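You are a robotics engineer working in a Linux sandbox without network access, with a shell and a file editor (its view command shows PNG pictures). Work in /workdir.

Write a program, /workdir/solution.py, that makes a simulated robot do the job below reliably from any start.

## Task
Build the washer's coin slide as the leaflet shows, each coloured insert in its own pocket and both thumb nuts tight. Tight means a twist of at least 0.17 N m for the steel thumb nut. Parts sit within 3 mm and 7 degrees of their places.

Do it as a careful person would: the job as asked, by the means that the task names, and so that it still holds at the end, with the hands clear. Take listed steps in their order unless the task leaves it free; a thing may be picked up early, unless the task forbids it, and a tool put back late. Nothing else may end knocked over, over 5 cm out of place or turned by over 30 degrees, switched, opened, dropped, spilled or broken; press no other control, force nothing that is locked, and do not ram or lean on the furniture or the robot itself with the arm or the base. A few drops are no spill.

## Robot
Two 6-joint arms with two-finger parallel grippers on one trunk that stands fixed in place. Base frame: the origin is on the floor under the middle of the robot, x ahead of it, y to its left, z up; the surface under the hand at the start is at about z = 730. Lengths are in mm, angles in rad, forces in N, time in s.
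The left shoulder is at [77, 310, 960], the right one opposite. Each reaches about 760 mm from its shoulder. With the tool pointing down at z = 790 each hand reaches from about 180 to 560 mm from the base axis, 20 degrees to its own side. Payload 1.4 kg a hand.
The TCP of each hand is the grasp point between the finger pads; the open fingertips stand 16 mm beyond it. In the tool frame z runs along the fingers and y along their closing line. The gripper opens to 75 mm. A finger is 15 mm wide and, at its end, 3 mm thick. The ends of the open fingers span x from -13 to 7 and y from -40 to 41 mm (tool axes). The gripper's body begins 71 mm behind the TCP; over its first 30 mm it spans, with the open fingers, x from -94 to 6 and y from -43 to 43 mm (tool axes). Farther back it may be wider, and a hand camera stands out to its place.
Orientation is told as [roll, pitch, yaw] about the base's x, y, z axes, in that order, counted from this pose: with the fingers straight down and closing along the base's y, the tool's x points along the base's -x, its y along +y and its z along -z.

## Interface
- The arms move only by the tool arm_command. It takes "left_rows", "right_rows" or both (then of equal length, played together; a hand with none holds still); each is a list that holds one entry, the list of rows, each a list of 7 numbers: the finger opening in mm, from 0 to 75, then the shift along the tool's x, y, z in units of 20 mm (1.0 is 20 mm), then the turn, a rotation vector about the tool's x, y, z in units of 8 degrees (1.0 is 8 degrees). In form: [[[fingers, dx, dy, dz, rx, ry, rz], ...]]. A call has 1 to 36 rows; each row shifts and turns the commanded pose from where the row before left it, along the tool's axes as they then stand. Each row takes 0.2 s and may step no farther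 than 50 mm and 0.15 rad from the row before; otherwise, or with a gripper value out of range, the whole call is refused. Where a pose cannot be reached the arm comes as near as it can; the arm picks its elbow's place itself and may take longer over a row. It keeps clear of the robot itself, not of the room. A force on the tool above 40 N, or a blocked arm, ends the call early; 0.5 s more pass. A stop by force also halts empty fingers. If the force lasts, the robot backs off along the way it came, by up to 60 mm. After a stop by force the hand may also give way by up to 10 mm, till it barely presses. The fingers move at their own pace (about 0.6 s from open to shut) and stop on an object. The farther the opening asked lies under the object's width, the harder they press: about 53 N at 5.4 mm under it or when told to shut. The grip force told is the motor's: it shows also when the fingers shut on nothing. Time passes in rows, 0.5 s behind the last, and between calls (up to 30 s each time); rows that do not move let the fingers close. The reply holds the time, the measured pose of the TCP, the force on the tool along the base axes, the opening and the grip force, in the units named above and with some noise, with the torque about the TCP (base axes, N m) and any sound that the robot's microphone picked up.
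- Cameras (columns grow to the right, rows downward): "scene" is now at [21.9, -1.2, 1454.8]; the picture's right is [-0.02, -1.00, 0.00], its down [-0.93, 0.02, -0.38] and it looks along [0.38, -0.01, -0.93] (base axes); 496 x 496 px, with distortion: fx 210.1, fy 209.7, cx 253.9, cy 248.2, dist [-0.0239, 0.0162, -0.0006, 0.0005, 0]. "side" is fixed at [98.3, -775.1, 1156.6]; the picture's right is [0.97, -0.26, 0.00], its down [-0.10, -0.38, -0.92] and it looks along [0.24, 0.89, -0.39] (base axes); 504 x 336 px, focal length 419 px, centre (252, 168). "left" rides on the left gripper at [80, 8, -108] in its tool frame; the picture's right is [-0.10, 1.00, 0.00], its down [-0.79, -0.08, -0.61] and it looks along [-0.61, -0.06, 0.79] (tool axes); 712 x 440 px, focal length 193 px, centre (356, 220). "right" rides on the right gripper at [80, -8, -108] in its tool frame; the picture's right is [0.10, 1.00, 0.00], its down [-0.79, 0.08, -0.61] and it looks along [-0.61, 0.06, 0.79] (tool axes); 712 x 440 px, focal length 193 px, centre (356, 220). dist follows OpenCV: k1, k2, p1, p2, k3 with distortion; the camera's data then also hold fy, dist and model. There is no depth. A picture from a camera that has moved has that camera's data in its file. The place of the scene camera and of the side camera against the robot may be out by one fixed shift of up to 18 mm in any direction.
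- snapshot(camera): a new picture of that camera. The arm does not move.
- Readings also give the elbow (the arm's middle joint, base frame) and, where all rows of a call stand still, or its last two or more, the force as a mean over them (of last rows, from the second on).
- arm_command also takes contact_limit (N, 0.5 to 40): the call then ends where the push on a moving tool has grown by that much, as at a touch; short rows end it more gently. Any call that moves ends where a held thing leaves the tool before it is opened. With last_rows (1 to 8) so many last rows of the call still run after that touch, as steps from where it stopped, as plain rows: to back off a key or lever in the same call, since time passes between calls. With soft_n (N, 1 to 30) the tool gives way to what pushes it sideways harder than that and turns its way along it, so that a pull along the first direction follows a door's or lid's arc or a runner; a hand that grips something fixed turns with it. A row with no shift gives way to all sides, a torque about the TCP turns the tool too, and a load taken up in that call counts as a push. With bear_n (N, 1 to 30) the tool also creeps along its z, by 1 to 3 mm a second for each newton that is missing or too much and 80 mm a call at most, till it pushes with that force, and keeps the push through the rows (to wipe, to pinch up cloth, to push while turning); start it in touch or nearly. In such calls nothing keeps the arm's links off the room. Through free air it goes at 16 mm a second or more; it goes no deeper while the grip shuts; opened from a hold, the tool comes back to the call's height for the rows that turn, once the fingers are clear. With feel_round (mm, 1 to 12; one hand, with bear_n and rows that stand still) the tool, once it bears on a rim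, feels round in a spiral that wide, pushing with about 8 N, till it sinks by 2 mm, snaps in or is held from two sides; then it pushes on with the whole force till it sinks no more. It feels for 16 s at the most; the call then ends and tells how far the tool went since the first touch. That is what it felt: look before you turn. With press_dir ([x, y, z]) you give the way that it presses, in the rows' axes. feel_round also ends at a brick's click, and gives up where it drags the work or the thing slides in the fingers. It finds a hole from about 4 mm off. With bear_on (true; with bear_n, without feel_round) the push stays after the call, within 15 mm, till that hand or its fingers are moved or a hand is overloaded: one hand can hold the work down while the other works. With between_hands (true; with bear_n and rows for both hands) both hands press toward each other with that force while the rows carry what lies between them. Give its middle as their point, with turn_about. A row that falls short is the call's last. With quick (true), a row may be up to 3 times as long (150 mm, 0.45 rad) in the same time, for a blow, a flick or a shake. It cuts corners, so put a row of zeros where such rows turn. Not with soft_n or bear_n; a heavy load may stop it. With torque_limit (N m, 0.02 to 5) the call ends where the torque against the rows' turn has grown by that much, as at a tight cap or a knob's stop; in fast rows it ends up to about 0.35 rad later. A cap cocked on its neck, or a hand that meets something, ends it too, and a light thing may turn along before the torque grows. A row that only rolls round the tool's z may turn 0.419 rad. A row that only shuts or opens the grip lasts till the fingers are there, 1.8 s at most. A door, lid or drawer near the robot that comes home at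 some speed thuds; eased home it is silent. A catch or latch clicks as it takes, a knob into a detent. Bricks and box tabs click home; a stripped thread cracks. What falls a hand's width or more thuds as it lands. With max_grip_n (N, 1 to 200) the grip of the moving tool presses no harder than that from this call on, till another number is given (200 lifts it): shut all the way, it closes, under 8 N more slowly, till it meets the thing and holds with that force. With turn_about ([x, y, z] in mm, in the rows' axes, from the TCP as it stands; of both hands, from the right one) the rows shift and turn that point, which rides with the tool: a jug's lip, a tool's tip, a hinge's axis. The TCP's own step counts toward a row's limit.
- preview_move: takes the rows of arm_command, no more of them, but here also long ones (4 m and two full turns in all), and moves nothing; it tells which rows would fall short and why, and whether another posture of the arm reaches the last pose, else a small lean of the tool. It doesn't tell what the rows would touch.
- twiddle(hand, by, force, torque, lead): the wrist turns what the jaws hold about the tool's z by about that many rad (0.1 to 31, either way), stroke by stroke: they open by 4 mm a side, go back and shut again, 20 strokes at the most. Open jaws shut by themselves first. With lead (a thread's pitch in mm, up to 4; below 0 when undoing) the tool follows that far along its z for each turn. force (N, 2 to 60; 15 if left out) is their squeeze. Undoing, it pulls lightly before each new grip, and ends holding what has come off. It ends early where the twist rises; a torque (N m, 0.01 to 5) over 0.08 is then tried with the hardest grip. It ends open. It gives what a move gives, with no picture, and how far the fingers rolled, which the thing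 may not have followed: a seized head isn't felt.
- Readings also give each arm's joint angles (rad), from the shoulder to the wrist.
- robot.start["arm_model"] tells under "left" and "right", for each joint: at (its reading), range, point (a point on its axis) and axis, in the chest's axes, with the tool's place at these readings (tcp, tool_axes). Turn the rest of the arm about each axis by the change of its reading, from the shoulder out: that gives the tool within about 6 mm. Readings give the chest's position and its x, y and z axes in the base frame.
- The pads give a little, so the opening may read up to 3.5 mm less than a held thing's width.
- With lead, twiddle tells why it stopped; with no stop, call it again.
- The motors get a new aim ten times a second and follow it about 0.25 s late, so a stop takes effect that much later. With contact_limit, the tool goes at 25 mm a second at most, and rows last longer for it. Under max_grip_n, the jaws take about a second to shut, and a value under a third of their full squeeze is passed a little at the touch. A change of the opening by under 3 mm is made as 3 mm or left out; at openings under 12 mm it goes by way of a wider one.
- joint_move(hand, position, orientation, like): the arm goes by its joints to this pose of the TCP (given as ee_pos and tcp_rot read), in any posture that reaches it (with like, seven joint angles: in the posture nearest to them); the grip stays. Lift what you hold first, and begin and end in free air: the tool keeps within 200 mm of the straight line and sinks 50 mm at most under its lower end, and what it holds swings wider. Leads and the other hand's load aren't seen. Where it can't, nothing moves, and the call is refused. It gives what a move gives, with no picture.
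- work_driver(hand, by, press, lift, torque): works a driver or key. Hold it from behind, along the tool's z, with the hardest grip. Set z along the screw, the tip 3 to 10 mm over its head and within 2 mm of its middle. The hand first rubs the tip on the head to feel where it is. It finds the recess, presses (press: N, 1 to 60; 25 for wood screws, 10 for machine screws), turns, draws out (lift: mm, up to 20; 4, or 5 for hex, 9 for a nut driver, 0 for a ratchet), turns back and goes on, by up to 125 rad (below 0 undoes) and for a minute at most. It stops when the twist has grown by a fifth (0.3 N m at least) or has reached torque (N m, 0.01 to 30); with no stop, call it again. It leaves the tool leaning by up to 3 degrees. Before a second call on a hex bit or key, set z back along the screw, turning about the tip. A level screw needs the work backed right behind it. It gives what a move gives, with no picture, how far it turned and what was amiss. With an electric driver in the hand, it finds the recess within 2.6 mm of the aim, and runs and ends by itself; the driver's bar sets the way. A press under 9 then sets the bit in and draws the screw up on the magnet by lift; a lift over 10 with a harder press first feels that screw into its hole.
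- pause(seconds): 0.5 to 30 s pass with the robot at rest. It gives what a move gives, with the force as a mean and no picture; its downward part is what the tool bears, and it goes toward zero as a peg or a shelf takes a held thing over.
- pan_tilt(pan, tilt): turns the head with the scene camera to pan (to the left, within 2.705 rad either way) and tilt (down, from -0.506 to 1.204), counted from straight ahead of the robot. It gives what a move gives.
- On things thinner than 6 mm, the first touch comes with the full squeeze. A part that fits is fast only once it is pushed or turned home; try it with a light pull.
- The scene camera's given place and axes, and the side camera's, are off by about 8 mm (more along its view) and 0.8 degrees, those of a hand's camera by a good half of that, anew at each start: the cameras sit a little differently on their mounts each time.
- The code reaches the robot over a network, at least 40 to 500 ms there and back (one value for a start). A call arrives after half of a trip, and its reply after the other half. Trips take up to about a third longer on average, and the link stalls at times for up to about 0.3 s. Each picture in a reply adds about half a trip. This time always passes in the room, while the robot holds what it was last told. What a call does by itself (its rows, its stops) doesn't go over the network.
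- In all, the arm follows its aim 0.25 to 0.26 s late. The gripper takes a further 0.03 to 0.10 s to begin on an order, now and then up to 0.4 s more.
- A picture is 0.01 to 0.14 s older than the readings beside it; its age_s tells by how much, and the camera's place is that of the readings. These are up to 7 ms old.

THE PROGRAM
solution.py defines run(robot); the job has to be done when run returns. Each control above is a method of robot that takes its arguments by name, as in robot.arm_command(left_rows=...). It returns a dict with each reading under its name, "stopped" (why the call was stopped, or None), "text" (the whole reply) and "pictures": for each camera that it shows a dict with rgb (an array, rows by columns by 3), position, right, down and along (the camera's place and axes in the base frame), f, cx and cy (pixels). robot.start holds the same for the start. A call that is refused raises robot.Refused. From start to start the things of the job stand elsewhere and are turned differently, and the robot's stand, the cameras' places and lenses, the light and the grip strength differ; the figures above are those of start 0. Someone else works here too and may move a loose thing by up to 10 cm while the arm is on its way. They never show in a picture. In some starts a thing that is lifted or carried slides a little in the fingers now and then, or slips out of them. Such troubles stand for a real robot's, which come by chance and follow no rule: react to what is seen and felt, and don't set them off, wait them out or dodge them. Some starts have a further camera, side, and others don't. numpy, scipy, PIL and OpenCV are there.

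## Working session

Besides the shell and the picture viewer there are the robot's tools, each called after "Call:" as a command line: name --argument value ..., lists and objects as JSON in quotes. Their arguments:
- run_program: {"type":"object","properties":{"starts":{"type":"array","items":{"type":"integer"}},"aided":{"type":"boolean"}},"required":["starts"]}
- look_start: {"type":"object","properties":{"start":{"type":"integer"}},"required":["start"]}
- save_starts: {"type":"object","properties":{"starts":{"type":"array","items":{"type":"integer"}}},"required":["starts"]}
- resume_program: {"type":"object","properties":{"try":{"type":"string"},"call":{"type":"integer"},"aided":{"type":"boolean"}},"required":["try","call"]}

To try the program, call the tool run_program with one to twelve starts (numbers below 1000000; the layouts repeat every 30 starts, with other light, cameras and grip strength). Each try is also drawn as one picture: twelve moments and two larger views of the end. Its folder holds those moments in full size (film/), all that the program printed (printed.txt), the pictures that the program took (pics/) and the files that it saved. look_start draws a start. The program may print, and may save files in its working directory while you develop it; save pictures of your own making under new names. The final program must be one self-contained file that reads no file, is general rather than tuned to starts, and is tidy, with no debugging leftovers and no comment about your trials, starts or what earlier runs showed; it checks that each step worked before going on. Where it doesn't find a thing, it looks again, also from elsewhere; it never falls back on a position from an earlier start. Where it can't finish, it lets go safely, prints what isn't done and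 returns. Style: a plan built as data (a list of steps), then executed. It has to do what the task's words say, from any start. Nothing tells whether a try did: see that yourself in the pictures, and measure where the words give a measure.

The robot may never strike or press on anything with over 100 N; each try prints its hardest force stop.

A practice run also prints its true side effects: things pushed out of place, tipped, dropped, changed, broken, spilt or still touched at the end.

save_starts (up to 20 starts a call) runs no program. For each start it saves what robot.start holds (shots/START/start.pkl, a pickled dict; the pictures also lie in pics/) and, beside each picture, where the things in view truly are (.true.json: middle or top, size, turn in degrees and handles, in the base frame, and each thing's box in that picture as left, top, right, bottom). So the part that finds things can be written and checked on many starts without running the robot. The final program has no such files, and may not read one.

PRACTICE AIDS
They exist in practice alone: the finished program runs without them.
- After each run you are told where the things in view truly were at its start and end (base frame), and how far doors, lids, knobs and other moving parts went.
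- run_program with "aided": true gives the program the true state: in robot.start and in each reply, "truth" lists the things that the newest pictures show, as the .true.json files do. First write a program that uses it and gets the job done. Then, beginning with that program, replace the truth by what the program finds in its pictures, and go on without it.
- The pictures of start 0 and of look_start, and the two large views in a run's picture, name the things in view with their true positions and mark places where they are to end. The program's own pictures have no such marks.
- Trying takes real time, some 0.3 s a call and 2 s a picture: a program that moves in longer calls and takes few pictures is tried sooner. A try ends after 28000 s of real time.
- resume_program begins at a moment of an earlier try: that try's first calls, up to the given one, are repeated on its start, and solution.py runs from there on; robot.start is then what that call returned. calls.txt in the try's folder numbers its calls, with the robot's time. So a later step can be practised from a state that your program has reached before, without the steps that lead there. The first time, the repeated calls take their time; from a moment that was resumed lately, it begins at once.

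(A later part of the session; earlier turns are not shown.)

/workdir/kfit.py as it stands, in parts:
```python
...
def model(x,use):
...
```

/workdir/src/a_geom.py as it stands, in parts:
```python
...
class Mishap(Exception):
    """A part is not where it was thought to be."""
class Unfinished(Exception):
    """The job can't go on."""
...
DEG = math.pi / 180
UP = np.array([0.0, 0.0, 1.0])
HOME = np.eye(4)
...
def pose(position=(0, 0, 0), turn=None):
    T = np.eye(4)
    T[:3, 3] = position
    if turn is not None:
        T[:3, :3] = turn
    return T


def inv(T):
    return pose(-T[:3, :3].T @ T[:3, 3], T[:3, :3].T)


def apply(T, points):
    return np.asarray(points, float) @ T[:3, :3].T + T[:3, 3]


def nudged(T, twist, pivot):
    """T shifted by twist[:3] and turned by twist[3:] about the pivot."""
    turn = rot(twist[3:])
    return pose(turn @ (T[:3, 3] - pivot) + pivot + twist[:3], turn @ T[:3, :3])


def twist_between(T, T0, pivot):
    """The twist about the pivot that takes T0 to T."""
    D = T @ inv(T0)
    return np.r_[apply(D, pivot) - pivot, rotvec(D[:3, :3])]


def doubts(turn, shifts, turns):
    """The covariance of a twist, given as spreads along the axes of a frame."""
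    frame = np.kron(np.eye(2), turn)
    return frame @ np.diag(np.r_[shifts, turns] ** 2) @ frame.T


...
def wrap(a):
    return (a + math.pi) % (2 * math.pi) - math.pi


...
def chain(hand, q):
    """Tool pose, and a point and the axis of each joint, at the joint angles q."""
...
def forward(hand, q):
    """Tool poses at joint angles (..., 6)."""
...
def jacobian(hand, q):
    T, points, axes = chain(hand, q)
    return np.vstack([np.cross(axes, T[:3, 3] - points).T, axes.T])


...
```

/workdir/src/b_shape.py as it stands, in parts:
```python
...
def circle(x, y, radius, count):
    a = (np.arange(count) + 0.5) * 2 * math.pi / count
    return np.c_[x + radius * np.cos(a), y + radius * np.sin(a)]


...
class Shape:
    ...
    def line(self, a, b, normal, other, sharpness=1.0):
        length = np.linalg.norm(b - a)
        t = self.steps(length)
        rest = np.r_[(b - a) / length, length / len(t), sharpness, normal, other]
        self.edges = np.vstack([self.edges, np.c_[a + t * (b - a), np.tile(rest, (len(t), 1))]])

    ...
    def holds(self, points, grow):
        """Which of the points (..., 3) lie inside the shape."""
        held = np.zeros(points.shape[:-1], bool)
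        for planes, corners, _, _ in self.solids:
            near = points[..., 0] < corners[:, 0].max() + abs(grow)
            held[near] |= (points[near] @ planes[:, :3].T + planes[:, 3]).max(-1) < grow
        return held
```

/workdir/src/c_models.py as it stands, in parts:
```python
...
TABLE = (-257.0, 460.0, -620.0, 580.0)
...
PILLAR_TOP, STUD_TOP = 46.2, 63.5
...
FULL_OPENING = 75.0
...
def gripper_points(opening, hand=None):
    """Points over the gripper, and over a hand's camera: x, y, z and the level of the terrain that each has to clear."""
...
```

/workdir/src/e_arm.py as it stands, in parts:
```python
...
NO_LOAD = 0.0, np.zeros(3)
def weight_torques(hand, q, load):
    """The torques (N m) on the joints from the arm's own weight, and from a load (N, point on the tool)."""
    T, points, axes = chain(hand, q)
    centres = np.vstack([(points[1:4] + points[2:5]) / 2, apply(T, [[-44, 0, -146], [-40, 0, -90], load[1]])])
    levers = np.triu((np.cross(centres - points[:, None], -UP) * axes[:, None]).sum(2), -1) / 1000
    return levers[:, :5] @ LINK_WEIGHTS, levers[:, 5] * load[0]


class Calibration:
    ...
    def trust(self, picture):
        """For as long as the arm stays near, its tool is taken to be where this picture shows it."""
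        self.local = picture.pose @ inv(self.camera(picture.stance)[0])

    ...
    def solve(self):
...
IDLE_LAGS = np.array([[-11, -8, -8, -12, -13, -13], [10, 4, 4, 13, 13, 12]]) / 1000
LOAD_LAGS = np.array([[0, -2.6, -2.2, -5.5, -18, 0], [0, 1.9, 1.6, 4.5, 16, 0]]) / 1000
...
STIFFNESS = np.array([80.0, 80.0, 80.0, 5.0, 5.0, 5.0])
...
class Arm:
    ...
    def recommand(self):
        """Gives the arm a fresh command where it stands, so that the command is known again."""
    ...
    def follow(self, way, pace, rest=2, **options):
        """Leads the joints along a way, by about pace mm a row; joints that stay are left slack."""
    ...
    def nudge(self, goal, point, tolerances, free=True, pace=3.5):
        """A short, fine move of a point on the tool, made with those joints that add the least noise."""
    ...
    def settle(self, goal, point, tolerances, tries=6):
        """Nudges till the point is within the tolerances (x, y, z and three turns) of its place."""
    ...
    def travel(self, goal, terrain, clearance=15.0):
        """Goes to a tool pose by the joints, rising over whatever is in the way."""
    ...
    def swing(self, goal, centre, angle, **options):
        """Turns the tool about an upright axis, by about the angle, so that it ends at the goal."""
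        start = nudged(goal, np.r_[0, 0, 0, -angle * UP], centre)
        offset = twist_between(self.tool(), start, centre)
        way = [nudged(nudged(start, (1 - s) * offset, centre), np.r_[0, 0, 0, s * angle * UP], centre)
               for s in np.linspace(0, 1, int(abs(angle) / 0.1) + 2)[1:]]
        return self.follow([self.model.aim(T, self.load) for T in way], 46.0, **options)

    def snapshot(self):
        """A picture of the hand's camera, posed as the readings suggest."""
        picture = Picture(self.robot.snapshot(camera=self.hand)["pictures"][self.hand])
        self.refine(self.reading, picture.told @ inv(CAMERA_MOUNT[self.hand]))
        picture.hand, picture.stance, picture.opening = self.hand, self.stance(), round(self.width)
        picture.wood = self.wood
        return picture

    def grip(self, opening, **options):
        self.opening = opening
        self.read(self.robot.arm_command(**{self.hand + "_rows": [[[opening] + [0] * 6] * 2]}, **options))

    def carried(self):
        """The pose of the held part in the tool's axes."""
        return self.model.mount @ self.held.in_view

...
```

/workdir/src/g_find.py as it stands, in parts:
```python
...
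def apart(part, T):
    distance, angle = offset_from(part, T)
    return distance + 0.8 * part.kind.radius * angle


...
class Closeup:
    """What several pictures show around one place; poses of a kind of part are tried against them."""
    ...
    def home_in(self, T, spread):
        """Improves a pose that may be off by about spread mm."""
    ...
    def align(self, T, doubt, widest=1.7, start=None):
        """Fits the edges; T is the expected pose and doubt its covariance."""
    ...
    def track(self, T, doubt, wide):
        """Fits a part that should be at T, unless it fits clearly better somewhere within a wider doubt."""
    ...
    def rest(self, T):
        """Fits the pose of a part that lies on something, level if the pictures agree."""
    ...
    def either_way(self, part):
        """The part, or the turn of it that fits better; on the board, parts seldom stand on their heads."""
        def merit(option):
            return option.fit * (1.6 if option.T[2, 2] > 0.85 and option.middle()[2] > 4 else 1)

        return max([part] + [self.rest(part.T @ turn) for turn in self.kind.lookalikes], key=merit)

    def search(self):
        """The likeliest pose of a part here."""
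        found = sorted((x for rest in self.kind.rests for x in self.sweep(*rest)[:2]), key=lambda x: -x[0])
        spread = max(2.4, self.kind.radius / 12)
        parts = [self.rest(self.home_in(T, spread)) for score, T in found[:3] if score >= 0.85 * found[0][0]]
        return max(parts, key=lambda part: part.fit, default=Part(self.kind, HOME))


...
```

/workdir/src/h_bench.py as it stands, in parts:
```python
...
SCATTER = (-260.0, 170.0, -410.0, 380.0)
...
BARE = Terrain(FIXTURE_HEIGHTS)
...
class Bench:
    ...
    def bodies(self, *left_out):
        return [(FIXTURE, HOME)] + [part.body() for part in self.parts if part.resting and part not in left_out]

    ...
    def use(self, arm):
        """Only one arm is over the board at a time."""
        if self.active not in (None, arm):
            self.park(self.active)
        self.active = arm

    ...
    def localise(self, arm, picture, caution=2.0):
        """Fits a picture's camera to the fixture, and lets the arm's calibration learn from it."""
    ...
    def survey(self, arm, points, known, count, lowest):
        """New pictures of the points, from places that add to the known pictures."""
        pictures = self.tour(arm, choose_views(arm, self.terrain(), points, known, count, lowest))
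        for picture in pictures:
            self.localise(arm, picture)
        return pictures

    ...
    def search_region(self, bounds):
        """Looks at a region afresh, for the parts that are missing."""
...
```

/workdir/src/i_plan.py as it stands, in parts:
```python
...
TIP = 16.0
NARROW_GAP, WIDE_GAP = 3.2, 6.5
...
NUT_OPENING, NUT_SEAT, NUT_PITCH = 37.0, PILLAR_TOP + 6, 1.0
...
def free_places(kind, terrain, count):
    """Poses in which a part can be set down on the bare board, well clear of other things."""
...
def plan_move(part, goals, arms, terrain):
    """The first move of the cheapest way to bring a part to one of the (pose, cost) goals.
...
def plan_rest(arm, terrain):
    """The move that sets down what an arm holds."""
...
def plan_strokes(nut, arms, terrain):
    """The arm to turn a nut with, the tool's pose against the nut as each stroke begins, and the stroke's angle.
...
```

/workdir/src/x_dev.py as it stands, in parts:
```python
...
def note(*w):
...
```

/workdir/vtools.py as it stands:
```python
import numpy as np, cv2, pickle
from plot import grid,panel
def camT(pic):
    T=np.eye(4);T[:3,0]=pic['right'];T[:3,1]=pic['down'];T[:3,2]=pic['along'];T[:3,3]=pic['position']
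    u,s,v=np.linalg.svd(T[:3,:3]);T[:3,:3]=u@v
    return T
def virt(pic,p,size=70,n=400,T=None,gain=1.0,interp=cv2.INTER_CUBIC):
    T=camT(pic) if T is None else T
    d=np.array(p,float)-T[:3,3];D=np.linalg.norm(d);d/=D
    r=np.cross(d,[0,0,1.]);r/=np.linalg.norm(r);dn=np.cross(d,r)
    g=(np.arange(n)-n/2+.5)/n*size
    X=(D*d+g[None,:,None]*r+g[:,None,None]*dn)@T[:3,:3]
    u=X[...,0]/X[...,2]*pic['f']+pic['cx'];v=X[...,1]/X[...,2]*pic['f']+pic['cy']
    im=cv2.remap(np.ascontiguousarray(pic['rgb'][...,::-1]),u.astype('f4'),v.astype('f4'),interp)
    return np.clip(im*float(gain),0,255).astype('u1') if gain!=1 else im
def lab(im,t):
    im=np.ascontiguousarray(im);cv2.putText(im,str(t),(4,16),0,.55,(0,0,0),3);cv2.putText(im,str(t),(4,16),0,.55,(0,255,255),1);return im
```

```bash
cd /workdir && cat > t53.py <<'E'
from lib import *
def wrench(hand,q,cmd):
    own,_=weight_torques(hand,q,NO_LOAD);back,forth=IDLE_LAGS+LOAD_LAGS*np.abs(own)
    tq=(cmd-q-(back+forth)/2)*STIFFNESS;noise=(forth-back)/2*STIFFNESS*0.8
    J=jacobian(hand,q);J[:3]+=np.cross(J[3:].T,forward(hand,q)[:3,:3]@[-2,0,11]).T;J[:3]/=1000
    A=J.T/noise[:,None];H=A.T@A+np.diag(np.r_[6,6,6,.08,.08,1.]**-2)
    return np.linalg.solve(H,A.T@(tq/noise)),np.sqrt(np.linalg.inv(H)[5,5]),tq,noise
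if __name__=='__main__':
  d=pickle.load(open('runs/%s/log.pkl'%sys.argv[1],'rb'))
  calls={r['t']:(i+1,r) for i,(n,r) in enumerate(d['calls']) if 't' in r}
  for m in d['moves']:
    i,r=calls[m['t']]
    if int(sys.argv[2])<=i<=int(sys.argv[3]) and r[m['hand']+'_gripper_width']<27:
        w,s,tq,n=wrench(m['hand'],m['rd'],m['cs'][-1]);print(i,w,'%.2f'%s,tq,r[m['hand']+'_ft_torque'],r[m['hand']+'_wrist_force'])
  print(n)
E
python t53.py 022_start2 129 260
```

```text
131 [-0.1  -0.1   1.38 -0.02 -0.02  0.1 ] 0.07 [ 0.7   1.63 -0.48 -0.01  0.12 -0.09] [0.1, 0.05, -0.07] [-4.9, -5.7, -0.9]
134 [ 0.61 -0.13 -0.16 -0.02 -0.02  0.12] 0.07 [ 0.55  2.08  0.22 -0.09  0.1  -0.09] [0.15, 0.02, -0.06] [-2.7, -4.0, 0.8]
136 [ 0.02  0.04  0.7  -0.02 -0.01  0.1 ] 0.07 [ 0.63  2.51 -0.64 -0.03  0.07 -0.08] [0.12, 0.01, -0.09] [-4.5, -3.6, 0.6]
139 [-0.4   0.07  1.46 -0.02 -0.01  0.1 ] 0.07 [ 0.75  2.95 -1.27  0.02  0.06 -0.09] [0.0, 0.09, -0.07] [-4.3, -6.9, 1.1]
141 [-0.43  0.05  1.54 -0.02 -0.01  0.13] 0.07 [ 0.69  2.82 -1.41  0.03  0.06 -0.11] [0.18, -0.04, -0.07] [-7.1, -9.8, -1.2]
143 [-0.44 -0.03  1.69 -0.01 -0.01  0.14] 0.07 [ 0.6   2.87 -1.64  0.04  0.07 -0.13] [0.07, 0.07, -0.07] [-6.2, -7.1, -0.1]
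146 [-0.65  0.09  2.   -0.01 -0.01  0.1 ] 0.07 [ 0.73  2.66 -1.61  0.05  0.06 -0.1 ] [0.11, 0.05, -0.08] [-6.8, -9.4, -0.1]
148 [-0.64  0.16  1.79 -0.02 -0.01  0.09] 0.07 [ 0.78  2.51 -1.36  0.04  0.04 -0.09] [0.14, 0.06, -0.09] [-8.1, -8.3, 0.5]
150 [-0.47  0.22  1.39 -0.02 -0.01  0.07] 0.07 [ 0.92  2.51 -0.82  0.01  0.05 -0.07] [0.05, 0.07, -0.08] [-2.4, -2.3, 1.3]
153 [-0.32  0.    1.37 -0.01 -0.01  0.13] 0.07 [ 0.62  2.77 -1.35  0.02  0.06 -0.12] [0.12, 0.07, -0.05] [-8.0, -8.7, 0.4]
155 [-0.53  0.09  1.76 -0.02 -0.01  0.09] 0.07 [ 0.85  2.5  -1.11  0.03  0.07 -0.08] [0.06, 0.02, -0.08] [-4.7, -4.6, 1.8]
157 [ 0.25 -0.03  0.2  -0.02 -0.01  0.14] 0.07 [ 0.63  2.32 -0.19 -0.05  0.06 -0.11] [0.13, 0.02, -0.06] [-6.5, -6.1, 1.0]
160 [ 0.23  0.01  0.09 -0.02 -0.02  0.11] 0.07 [ 0.64  2.17 -0.01 -0.05  0.06 -0.08] [0.17, -0.06, -0.1] [-8.5, -9.1, 0.4]
162 [-0.11 -0.05  1.08 -0.02 -0.01  0.09] 0.07 [ 0.61  2.27 -0.75 -0.    0.09 -0.08] [0.11, 0.03, -0.1] [-8.2, -7.0, 0.1]
164 [ 0.03  0.08  0.51 -0.02 -0.02  0.12] 0.07 [ 0.86  1.9   0.1  -0.04  0.06 -0.1 ] [0.21, -0.1, -0.05] [-8.7, -8.4, 0.0]
167 [-0.04  0.14  0.53 -0.02 -0.02  0.09] 0.07 [ 0.82  2.14 -0.11 -0.03  0.05 -0.07] [0.11, -0.05, -0.05] [-9.1, -10.0, -0.9]
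169 [ 0.72 -0.41  0.2  -0.02 -0.01  0.09] 0.07 [ 0.22  2.47 -0.44 -0.07  0.17 -0.07] [0.13, 0.06, -0.14] [-7.6, -6.1, 1.3]
171 [ 1.22 -0.48 -1.08 -0.01 -0.01  0.1 ] 0.07 [-0.09  2.38  0.08 -0.12  0.14 -0.07] [0.05, 0.03, -0.05] [-4.9, -3.7, 1.6]
174 [ 1.29 -0.47 -1.02 -0.01 -0.01  0.1 ] 0.07 [-0.04  2.28  0.17 -0.14  0.16 -0.07] [0.07, 0.07, -0.01] [-6.8, -6.2, 0.3]
178 [ 1.26 -0.4  -0.91 -0.02 -0.02  0.1 ] 0.07 [ 0.16  1.88  0.55 -0.15  0.17 -0.06] [0.04, 0.0, -0.07] [-9.2, -7.1, 0.9]
180 [ 0.69 -0.4   0.43 -0.01 -0.01  0.07] 0.07 [-0.02  3.18 -1.29 -0.07  0.16 -0.06] [0.05, 0.07, -0.06] [-9.4, -8.6, 1.9]
183 [ 0.62 -0.43  0.45 -0.01 -0.01  0.09] 0.07 [-0.02  3.03 -1.25 -0.06  0.16 -0.07] [0.09, 0.07, -0.01] [-7.7, -6.7, 1.1]
185 [ 1.12 -0.41 -0.78 -0.02 -0.01  0.12] 0.07 [ 0.12  2.42  0.1  -0.12  0.15 -0.09] [0.07, 0.08, -0.07] [-6.3, -5.3, 1.7]
187 [ 0.15  0.    0.28 -0.02 -0.01  0.12] 0.07 [ 0.53  2.37 -0.46 -0.04  0.05 -0.1 ] [0.14, -0.04, -0.05] [-9.4, -9.4, 0.5]
200 [ 0.01  0.23  3.53  0.   -0.    0.01] 0.05 [ 0.1  -2.69 -0.81  0.02 -0.   -0.  ] [-0.01, -0.06, -0.02] [-0.8, 0.1, -4.0]
201 [-0.06 -0.21  0.04 -0.02 -0.02  0.05] 0.05 [ 0.61 -2.35  0.93  0.04  0.05 -0.05] [0.11, 0.0, -0.05] [7.6, 5.1, -1.6]
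203 [ 0.18 -0.19 -3.12  0.02  0.01  0.04] 0.05 [-0.68  2.28  0.85 -0.02  0.04 -0.05] [0.08, -0.01, -0.06] [-4.0, -1.7, 1.4]
205 [-0.01  0.08 -1.58 -0.    0.    0.04] 0.05 [ 0.07  2.74 -0.36 -0.02  0.   -0.03] [0.11, 0.04, -0.04] [-5.5, -5.0, 2.0]
214 [ 0.21 -0.37  0.06  0.02  0.01  0.07] 0.05 [-0.75 -2.72  1.39  0.    0.04 -0.07] [-0.02, 0.1, -0.03] [8.1, 8.7, -2.5]
216 [ 0.3  -0.3  -0.58  0.02  0.01  0.06] 0.05 [-0.72 -2.44  1.57 -0.02  0.05 -0.06] [0.03, -0.01, -0.11] [5.8, 6.3, 0.4]
218 [ 0.26 -0.43 -0.13  0.02  0.01  0.05] 0.05 [-0.77 -2.53  1.41  0.    0.06 -0.05] [-0.03, -0.01, -0.03] [6.1, 7.4, -0.1]
221 [ 0.27 -0.51  0.14  0.01  0.01  0.06] 0.05 [-0.62 -2.31  1.13  0.01  0.08 -0.06] [-0.04, 0.08, -0.06] [8.8, 7.2, -0.2]
223 [ 0.3  -0.32 -0.74  0.02  0.01  0.07] 0.05 [-0.78 -2.9   1.89 -0.02  0.06 -0.07] [-0.03, -0.05, -0.05] [7.1, 7.9, -0.4]
225 [ 0.33 -0.24 -1.18  0.02  0.01  0.08] 0.05 [-0.8  -2.99  2.15 -0.04  0.05 -0.08] [0.04, 0.03, -0.02] [6.3, 6.4, -0.7]
228 [ 0.42 -0.2  -2.01  0.02  0.01  0.09] 0.05 [-0.81 -3.15  2.65 -0.07  0.07 -0.08] [-0.04, -0.02, -0.06] [7.4, 7.6, 0.7]
230 [ 0.31 -0.27 -1.12  0.02  0.01  0.06] 0.05 [-0.84 -2.99  2.13 -0.03  0.05 -0.06] [-0.04, 0.08, -0.03] [7.0, 6.7, -0.1]
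232 [ 0.35 -0.25 -1.53  0.02  0.01  0.06] 0.05 [-0.69 -3.32  2.45 -0.04  0.07 -0.06] [0.08, -0.04, -0.08] [6.7, 6.2, 0.3]
235 [ 0.27 -0.38 -0.6   0.02  0.01  0.05] 0.05 [-0.75 -2.81  1.78 -0.01  0.06 -0.05] [0.01, -0.06, -0.01] [6.9, 7.0, -0.2]
237 [ 0.35 -0.3  -1.36  0.02  0.01  0.06] 0.05 [-0.8  -3.09  2.29 -0.04  0.07 -0.06] [0.0, -0.04, -0.07] [7.3, 7.6, -0.7]
239 [ 0.16 -0.12 -1.12  0.01  0.   -0.01] 0.05 [-0.5  -2.76  1.95 -0.02  0.03  0.01] [0.06, -0.04, 0.06] [3.9, 4.1, 0.1]
242 [ 0.23 -0.34 -0.69  0.02  0.01  0.01] 0.05 [-0.66 -2.91  1.83 -0.01  0.06 -0.01] [0.02, -0.11, -0.01] [3.4, 4.6, -1.7]
244 [ 0.15 -0.12 -1.2   0.01  0.    0.01] 0.05 [-0.38 -2.86  2.01 -0.02  0.03 -0.01] [0.0, 0.0, -0.01] [5.4, 4.7, -0.8]
246 [ 0.14 -0.11 -1.41  0.01  0.   -0.01] 0.05 [-0.33 -2.98  2.16 -0.02  0.04  0.01] [0.03, -0.04, 0.02] [8.2, 6.7, -1.9]
249 [ 0.14 -0.06 -1.44  0.01 -0.    0.01] 0.05 [-0.24 -2.95  2.13 -0.03  0.03 -0.01] [0.0, -0.01, 0.0] [5.3, 5.9, 0.0]
251 [ 0.16 -0.02 -1.52  0.01 -0.   -0.  ] 0.05 [-0.16 -2.9   2.11 -0.04  0.03  0.01] [0.1, -0.04, 0.04] [3.1, 2.7, 0.6]
[0.67 1.98 0.99 0.05 0.06 0.05]
```

```bash
cd /workdir && cp -r src src_ctx7 && cat > src/j_work.py <<'E'


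# ---------------------------------------------------------------- handling parts

LIGHT_GRIP, GRIP, FIRM_GRIP = 12, 35, 60
RECOGNISED = 0.17
PROBES = 0.9 * np.array([[0, 0], [0, 0], [0, 0], [1, 0], [-1, 0], [0, 1], [0, -1], [2, 0], [-2, 0]])


def between_pads(kind, T, grasp, tool):
    """The pose that a part at T takes as the fingers close on it."""
    normal = facing(kind, grasp[:3, 1])[0]
    pivot = apply(T, kind.middle - normal * ((kind.middle - grasp[:3, 3]) @ normal))
    shift = tool[:3, 1] * ((tool[:3, 3] - pivot) @ tool[:3, 1])
    return nudged(T, np.r_[shift, np.cross(T[:3, :3] @ normal, tool[:3, 1])], pivot)


def surroundings(point, reach):
    x, y = point[:2]
    return max(x - reach, TABLE[0] - 5), x + reach, y - reach, y + reach


class Handler(Bench):
    """Picks parts up and puts them down, with the hand's camera watching each stage."""

    def look(self, arm):
        picture = arm.snapshot()
        self.localise(arm, picture)
        arm.model.trust(picture)
        return picture

    def closeup(self, part, pictures, colour_weight=0.0, terrain=BARE):
        """Colour counts for little here, as the gripper's shadow falls on the part."""
        return Closeup(part.kind, pictures, part.middle(), 14, self.bodies(part), terrain, colour_weight)

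    def inspect(self, part):
        """Looks at a part from near by and from several sides; tells whether it is there."""
        point, kind = part.middle(), part.kind
        points = point + np.array([[x, y, 4] for x, y in circle(0, 0, 0.6 * kind.radius, 4)])
        pictures = self.survey(self.arm_for(point), points, [], 3, 20 + 0.8 * kind.radius + max(point[2], 10))
        closeup = self.closeup(part, pictures, 0.15, self.terrain(part))
        found = max(closeup.rest(part.T), closeup.rest(closeup.home_in(part.T, 2.0)), closeup.search(), key=lambda p: p.fit)
        found = closeup.either_way(found)
        note("inspect", kind.name, part.fit, found.fit, found.middle() - part.middle(), part.T[2, :3], found.T[2, :3], pictures, found)
        if found.fit < RECOGNISED:
            self.phantoms.append((kind, point))
            return False
        part.T, part.doubt, part.fit, part.inspected = found.T, found.doubt, found.fit, True
        return True

    def refit(self, part, pictures, spread):
        """Brings a resting part's pose in line with new pictures."""
        sliding = doubts(np.eye(3), [1, 1, 0.3], np.array([0.2, 0.2, 0.7]) / part.kind.radius)
        found = self.closeup(part, pictures).track(part.T, part.doubt + spread ** 2 * sliding, part.doubt + 12 * sliding)
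        note("refit", part.kind.name, found.fit, found.middle() - part.middle(), pictures, found)
        if found.fit > RECOGNISED:
            part.T, part.doubt = found.T, found.doubt
        return found.fit

    def reach_for(self, move):
        """Brings the open fingers down beside a part; gives the height from which they came."""
        arm, part, gap = move.arm, move.part, move.gaps[0]
        self.use(arm)
        arm.recommand()
        arm.opening = min(move.width + 2 * gap, FULL_OPENING)
        terrain, tool = self.terrain(), part.T @ move.grasp
        rise = max(terrain.depth(tool[None], gripper_points(round(arm.opening), arm.hand), 2)[0], 0) + 7
        arm.travel(pose((rise + 8) * UP) @ tool, terrain, 7)
        if self.refit(part, [self.look(arm)], 1.5) < RECOGNISED / (1 + part.inspected):
            raise Mishap("the %s is not there" % part.kind.name)
        note("over", arm.miss(pose((rise + 8) * UP) @ part.T @ move.grasp, TIP * UP))
        tolerances = np.r_[1.3 + np.abs(tool[:2, 1]) * (gap - NARROW_GAP) / 4, 2.5, 0.03, 0.03, 0.03]
        arm.line(pose(rise * UP) @ part.T @ move.grasp)
        arm.settle(pose(rise * UP) @ part.T @ move.grasp, TIP * UP, tolerances, 3)
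        arm.line(pose(UP) @ part.T @ move.grasp, 6.0)
        tolerances[2] = 1.3
        for _ in range(4):
            self.refit(part, [self.look(arm)], 0.7)
            note("at", arm.miss(part.T @ move.grasp, TIP * UP))
            if np.abs(arm.miss(part.T @ move.grasp, TIP * UP) / tolerances).max() < 1.3:
                break
            arm.settle(part.T @ move.grasp, TIP * UP, tolerances, 2)
        if np.abs(arm.miss(part.T @ move.grasp, TIP * UP) / tolerances).max() > 3.5:
            raise Mishap("the fingers did not get down beside the " + part.kind.name)
        return rise

    def pick(self, move):
        arm, part, kind = move.arm, move.part, move.part.kind
        rise = self.reach_for(move)
        arm.grip(0, max_grip_n=FIRM_GRIP if kind.weight else GRIP)
        note("width", arm.width, move.width, arm.reply[arm.hand + "_grip_force"])
        if not facing(kind, move.grasp[:3, 1])[1] - 3.5 < arm.width < move.width + 2:
            raise Mishap("the fingers missed the " + kind.name)
        part.resting, part.origin, arm.held = False, part.T, part
        part.in_view = inv(arm.tool() @ arm.model.mount) @ between_pads(kind, part.T, move.grasp, arm.tool())
        picture = self.look(arm)
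        part.T = between_pads(kind, part.T, move.grasp, arm.tool())
        level = np.array([UP, arm.tool()[:3, 1], np.cross(UP, arm.tool()[:3, 1])]).T
        found = self.closeup(part, [picture]).align(part.T, doubts(level, [0.3, 0.4, 1.2], [0.006, 0.02, 0.006]))
        note("closed", found.fit, (found.middle() - part.middle()) @ level, twist_between(found.T, part.T, part.middle())[3:] @ level, [picture], found)
        part.in_view = inv(picture.pose) @ found.T
        arm.load = kind.weight, apply(arm.carried(), [kind.balance, 0, 6])
        goal = pose((rise + 12) * UP) @ arm.tool()
        arm.line(goal, 9.0, False)
        note("lifted", arm.miss(goal, TIP * UP))
        if arm.miss(goal, TIP * UP)[2] > rise + 8:
            arm.held, part.resting = None, True
            raise Mishap("the %s is stuck" % kind.name)

    def check_hold(self, move):
        """Looks where the hand is, and whether the held part has slid in the fingers."""
        arm, part = move.arm, move.part
        picture = self.look(arm)
        part.T, axes = picture.pose @ part.in_view, arm.tool()[:3, :3]
        found = self.closeup(part, [picture]).track(part.T, doubts(axes, [0.15, 0.1, 0.15], [0.002, 0.004, 0.002]),
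                                                    doubts(axes, [3, 0.3, 3], [0.006, 0.12, 0.006]))
        note("hold", found.fit, [picture], found)
        if apart(found, part.T) > 0.8:
            note("SLID", twist_between(found.T, part.T, part.middle()))
            part.T, part.in_view = found.T, inv(picture.pose) @ found.T
        slide = twist_between(arm.carried() @ move.grasp, HOME, TIP * UP)
        if move.square and (np.linalg.norm(slide[:3]) > 8 or np.linalg.norm(slide[3:]) > 14 * DEG):
            raise Mishap("the %s slid too far in the fingers" % part.kind.name)

    def lower(self, move, seat, entry):
        """Carries the held part over its seat, which it meets entry mm before it is home, and feels it in."""
        arm, kind = move.arm, move.part.kind
        depth = move.target[2, 3] - seat[2, 3]
        lowest = kind.middle + seat[2, :3] * (apply(seat, kind.points)[:, 2].min() - apply(seat, kind.middle)[2])
        across, offset = (seat @ move.grasp)[:3, 1] * [1, 1, 0], np.zeros(3)

        def aim(height):
            return pose(offset + height * UP) @ seat @ inv(arm.carried()), apply(arm.carried(), lowest)

        arm.travel(aim(entry + 25)[0], self.terrain(), 7 + kind.radius / 8)
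        self.check_hold(move)
        note("arrive", arm.miss(*aim(entry + 25)))
        arm.line(aim(entry + 6)[0], 6.0)
        tolerances = np.r_[0.5, 0.5, 1.5, 0.02, 0.02, min(0.02, 0.8 / kind.radius)]
        tolerances *= 1 if entry else np.array([6, 6, 2, 1.5, 1.5, 4])
        for ahead, aside in PROBES:
            offset = ahead * np.cross(UP, across) + aside * across
            for _ in range(5):
                self.check_hold(move)
                note("hover", arm.miss(*aim(entry + 4)))
                if np.abs(arm.miss(*aim(entry + 4)) / tolerances).max() < 1.3:
                    break
                arm.settle(*aim(entry + 4), tolerances, 3)
            arm.nudge(*aim(max(entry - 7, depth - 1.5)), tolerances, False)
            self.check_hold(move)
            note("down", arm.miss(*aim(entry)))
            if arm.miss(*aim(entry))[2] > (min(3, entry - depth - 1) if entry else -2.5):
                break
            arm.nudge(*aim(entry + 4), tolerances, False)
        else:
            raise Mishap("the %s did not go in" % kind.name)
        if entry - 7 > depth or kind.weight:
            arm.load = NO_LOAD
            arm.line(aim(depth - 1)[0], 5.0, False)
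            self.check_hold(move)
            note("seated", arm.miss(*aim(depth)))

    def let_go(self, arm, opening):
        """Opens the fingers and lifts them clear."""
        arm.held, arm.load = None, NO_LOAD
        arm.grip(min(opening, FULL_OPENING))
        rise = max(self.terrain().depth(arm.tool()[None], arm.points(), 1)[0], 5) + 15
        arm.line(pose(rise * UP) @ arm.tool(), 8.0, False)

    def put(self, move, step=None):
        arm, part, middle = move.arm, move.part, move.part.kind.middle
        seat = move.target
        if move.final:
            seat = pose((apply(step.goal(self.parts), middle) - apply(seat, middle)) * UP) @ seat
        self.lower(move, seat, step.entry if move.final else 0)
        part.resting, part.T, part.doubt = True, seat, doubts(np.eye(3), [1, 1, 1.5], [0.02] * 3)
        self.let_go(arm, move.width + 2 * move.gaps[1])
        part.fit = self.refit(part, [self.look(arm)], 1.0)
        part.inspected = part.fit > 0.25 and not (part.kind.lookalikes and part.origin[2, :3] @ seat[2, :3] < 0.9)
        note("placed", twist_between(part.T, seat, part.middle()))

    def free_hand(self, arm):
        """Sets down what the hand still holds, and opens it."""
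        if arm.held:
            arm.grip(0)
        try:
            if arm.held and arm.width > 2:
                move = plan_rest(arm, self.terrain())
                note("REST", move.cost, move.target[:3, 3])
                if np.isfinite(move.cost):
                    return self.put(move)
                arm.line(pose(self.terrain().depth(arm.tool()[None], arm.points())[0] * UP) @ arm.tool(), 6.0, False)
        except Mishap:
            pass
        if arm.held:
            arm.held.T = arm.tool() @ arm.carried()
        self.let_go(arm, max(arm.opening, arm.width + 2 * NARROW_GAP))

    def find_again(self, part):
        """Looks for a part where it was last, and then all around there."""
        if not (part.resting and self.inspect(part)):
            self.parts.remove(part)
            self.search_region(surroundings(part.middle(), 115 + part.kind.radius))


# ---------------------------------------------------------------- screwing a nut down

FRICTION_TORQUE = 0.14


class Screwing:
    """Turns a nut down its stud stroke by stroke: first with a light grip, and near its seat firmly and slowly."""

    def __init__(self, handler, nut):
        arms = sorted(handler.arms, key=lambda arm: arm is not handler.active)
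        self.handler, self.nut, self.axis, self.bias = handler, nut, nut.middle(), np.zeros(3)
        self.arm, self.grasp, self.angle = plan_strokes(nut, arms, handler.terrain(nut))
        note("STROKES", self.arm.hand, self.angle / DEG, self.grasp[2, :3])
        self.unseen = 0

    def gap(self):
        return self.nut.T[2, 3] - NUT_SEAT

    def sight(self):
        """Sees how far down its stud the nut is."""
        nut, picture = self.nut, self.handler.look(self.arm)
        closeup, doubt = self.handler.closeup(nut, [picture]), doubts(np.eye(3), [0.3, 0.3, 1], [0.01] * 3)
        found = max((closeup.align(pose([*self.axis[:2], z]), doubt, 1.2) for z in np.arange(NUT_SEAT, STUD_TOP, 1.2)),
                    key=lambda p: p.fit)
        note("nut", found.fit, found.T[:3, 3] - [*nut.T[:2, 3], 52], [picture], found)
        self.unseen = 0 if found.fit > 0.2 else self.unseen + 1
        if self.unseen > 2:
            raise Mishap("the nut is not on its stud")
        if not self.unseen:
            nut.T = pose([*self.axis[:2], found.T[2, 3]])

    def approach(self):
        arm = self.arm
        self.handler.use(arm)
        arm.recommand()
        arm.opening = NUT_OPENING
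        arm.travel(pose(25 * UP) @ self.nut.T @ self.grasp, self.handler.terrain(), 7)
        self.sight()
        arm.line(self.nut.T @ self.grasp)

    def turn(self, start, angle, pace, **options):
        """Turns the nut from a pose of the tool; tells whether it went all the way."""
        sunk = min(NUT_PITCH * angle / (2 * math.pi), self.gap())
        end = nudged(start, np.r_[-max(sunk, 0) * UP, -angle * UP], self.axis)
        done = self.arm.swing(end, self.axis, -angle, pace, **options)
        self.nut.T = pose(-sunk * done * UP) @ self.nut.T
        note("stroke", done, self.arm.reply[self.arm.hand + "_grip_force"], self.arm.width, self.twist(), self.arm.miss(end, TIP * UP))
        if self.arm.width < 15:
            raise Mishap("the nut is not between the fingers")
        return done

    def stroke(self, force, pace, **options):
        """Grips the nut, turns it and comes back open; tells whether it turned freely."""
        arm = self.arm
        arm.settle(self.nut.T @ self.grasp, TIP * UP, np.array([3, 3, 3, 0.06, 0.06, 0.2]), 2)
        start = self.nut.T @ self.grasp
        free = self.turn(start, self.angle, pace, grip=0, max_grip_n=force, **options) and self.twist() < FRICTION_TORQUE
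        if not free:
            arm.grip(NUT_OPENING)
        turned = wrap(-twist_between(arm.tool(), start, self.axis)[5] - self.angle / 2) + self.angle / 2
        arm.swing(pose(self.bias) @ self.nut.T @ self.grasp, self.axis, turned, 46.0, grip=NUT_OPENING)
        miss = arm.miss(self.nut.T @ self.grasp, TIP * UP)
        note("back", miss)
        self.bias = np.clip(self.bias + 0.5 * miss[:3], -8, 8)
        return free

    def twist(self):
        return self.arm.reply[self.arm.hand + "_ft_torque"][2]

    def pull_tight(self, torque):
        """Winds the wrist up against the nut, a few degrees at a time; tells whether the nut took the torque."""
        arm, turned = self.arm, 0.0
        arm.settle(self.nut.T @ self.grasp, TIP * UP, np.array([1.5, 1.5, 1.5, 0.04, 0.04, 0.2]), 3)
        arm.grip(0, max_grip_n=FIRM_GRIP)
        start = arm.tool()
        for angle in np.minimum(np.arange(4, 16), 9) * DEG:
            self.turn(arm.tool(), angle, 5.0)
            turned = -twist_between(arm.tool(), start, self.axis)[5]
            tight = self.twist() > torque + FRICTION_TORQUE
            if tight or turned + 2 * angle > self.angle:
                break
        arm.follow([arm.q], 8.0)
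        arm.swing(self.nut.T @ self.grasp, self.axis, turned, 20.0, grip=NUT_OPENING)
        return tight

    def tighten(self, torque):
        self.approach()
        for count in range(int(14 * 2 * math.pi / self.angle)):
            if self.gap() > 0.7:
                free = self.stroke(LIGHT_GRIP, 46.0)
            else:
                free = self.stroke(FIRM_GRIP, 20.0, torque_limit=torque)
            if not free or count % 3 == 2:
                self.sight()
            if not free and self.gap() < 1.5 and self.pull_tight(torque):
                return self.handler.let_go(self.arm, NUT_OPENING)
        raise Mishap("the nut did not come tight")


# ---------------------------------------------------------------- carrying out steps

class Builder(Handler):
    """Brings each part to its place, by as many moves as it takes."""

    def loose(self):
        return [part for part in self.parts if not part.built_in]

    def choose(self, step):
        """The loose part for a step: one that is there already, else the one that is easiest to take."""
        for bounds in (SCATTER, NEAR_TABLE, SCATTER, None):
            parts = [part for part in self.loose() if part.kind is step.kind]
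            if parts:
                return max(parts, key=lambda p: 2 * step.holds(p, self.parts) + abs(p.T[2, 2]) + p.fit)
            if bounds:
                self.search_region(bounds)
        raise Unfinished("no loose %s is to be seen" % step.kind.name)

    def next_move(self, part, step):
        """A move of the part toward its place or, if there is none, of a loose part that is in the way."""
        goals = step.goals(self.parts)
        move = plan_move(part, goals, self.arms, self.terrain(part))
        if np.isfinite(move.cost):
            return move

        def distance(point):
            return min(np.linalg.norm(point - apply(T, part.kind.middle)) for T in (part.T, goals[0][0]))

        def aside(other):
            terrain = self.terrain(other)
            places = [T for T in free_places(other.kind, terrain, 100) if distance(T[:3, 3]) > 110]
            return plan_move(other, [(T, 1 - T[2, 2]) for T in places], self.arms, terrain, False)

        others = [p for p in self.loose() if p is not part and not p.kind.weight and distance(p.middle()) < 90]
        others.sort(key=lambda p: distance(p.middle()))
        blocking = (p for p in others if np.isfinite(plan_move(part, goals, self.arms, self.terrain(part, p)).cost))
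        for move in itertools.chain(map(aside, blocking), [plan_escape(part, self.arms, self.terrain(part))],
                                    map(aside, others)):
            if np.isfinite(move.cost):
                return move
        raise Mishap("there is no way to take the " + part.kind.name)

    def make(self, move, step):
        arm, tool = move.arm, move.part.T @ move.grasp
        note("MOVE", move.part.kind.name, arm.hand, move.part.middle(), move.final, move.square, move.cost, move.width, tool[2, :3], (move.target @ move.grasp)[2, :3])
        arm.failures.append(tool)
        self.pick(move)
        if move.square:
            self.put(move, step)
        else:
            self.check_hold(move)
            self.free_hand(arm)
        arm.failures.pop()

    def carry_out(self, step):
        for _ in range(16):
            part = self.choose(step)
            try:
                if not (part.inspected and part.resting):
                    self.find_again(part)
                elif step.holds(part, self.parts):
                    if step.torque:
                        part.T = pose([*step.place[:2, 3], part.T[2, 3]])
                        Screwing(self, part).tighten(step.torque)
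                    part.built_in = step
                    return
                else:
                    move = self.next_move(part, step)
                    part = move.part
                    self.make(move, step)
            except Mishap as mishap:
                note("MISHAP", mishap)
                self.free_hand(self.active)
                self.find_again(part)
        raise Unfinished("the %s would not go to its place" % step.kind.name)

    def undone(self, steps):
        return [step for step in steps if not any(part.built_in is step for part in self.parts)]

    def review(self, steps):
        """Looks over the parts that the steps built in; those that are not in place count as loose again."""
        parts = [part for part in self.parts if part.built_in in steps]
        points = np.array([part.middle() + 8 * UP for part in parts])
        pictures = self.survey(self.arm_for(points.mean(0)), points, [], 3, 120)
        for part in parts:
            part.doubt = doubts(np.eye(3), [0.5] * 3, [0.01] * 3)
            part.inspected = self.refit(part, pictures, 0.5) > RECOGNISED
        for part in parts:
            if not (part.inspected and part.built_in.holds(part, self.parts)):
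                part.built_in, part.inspected = None, False

    def complete(self, steps):
        for _ in range(3):
            for step in self.undone(steps):
                self.carry_out(step)
            self.review(steps)
            if not self.undone(steps):
                return
        for step in self.undone(steps):
            self.carry_out(step)
E
grep -h "SLID\|lifted" runs/020_start*/notes.txt runs/022*/notes.txt | cut -c1-100 | head -80 | column -c 200
```

```text
bash: column: command not found
```

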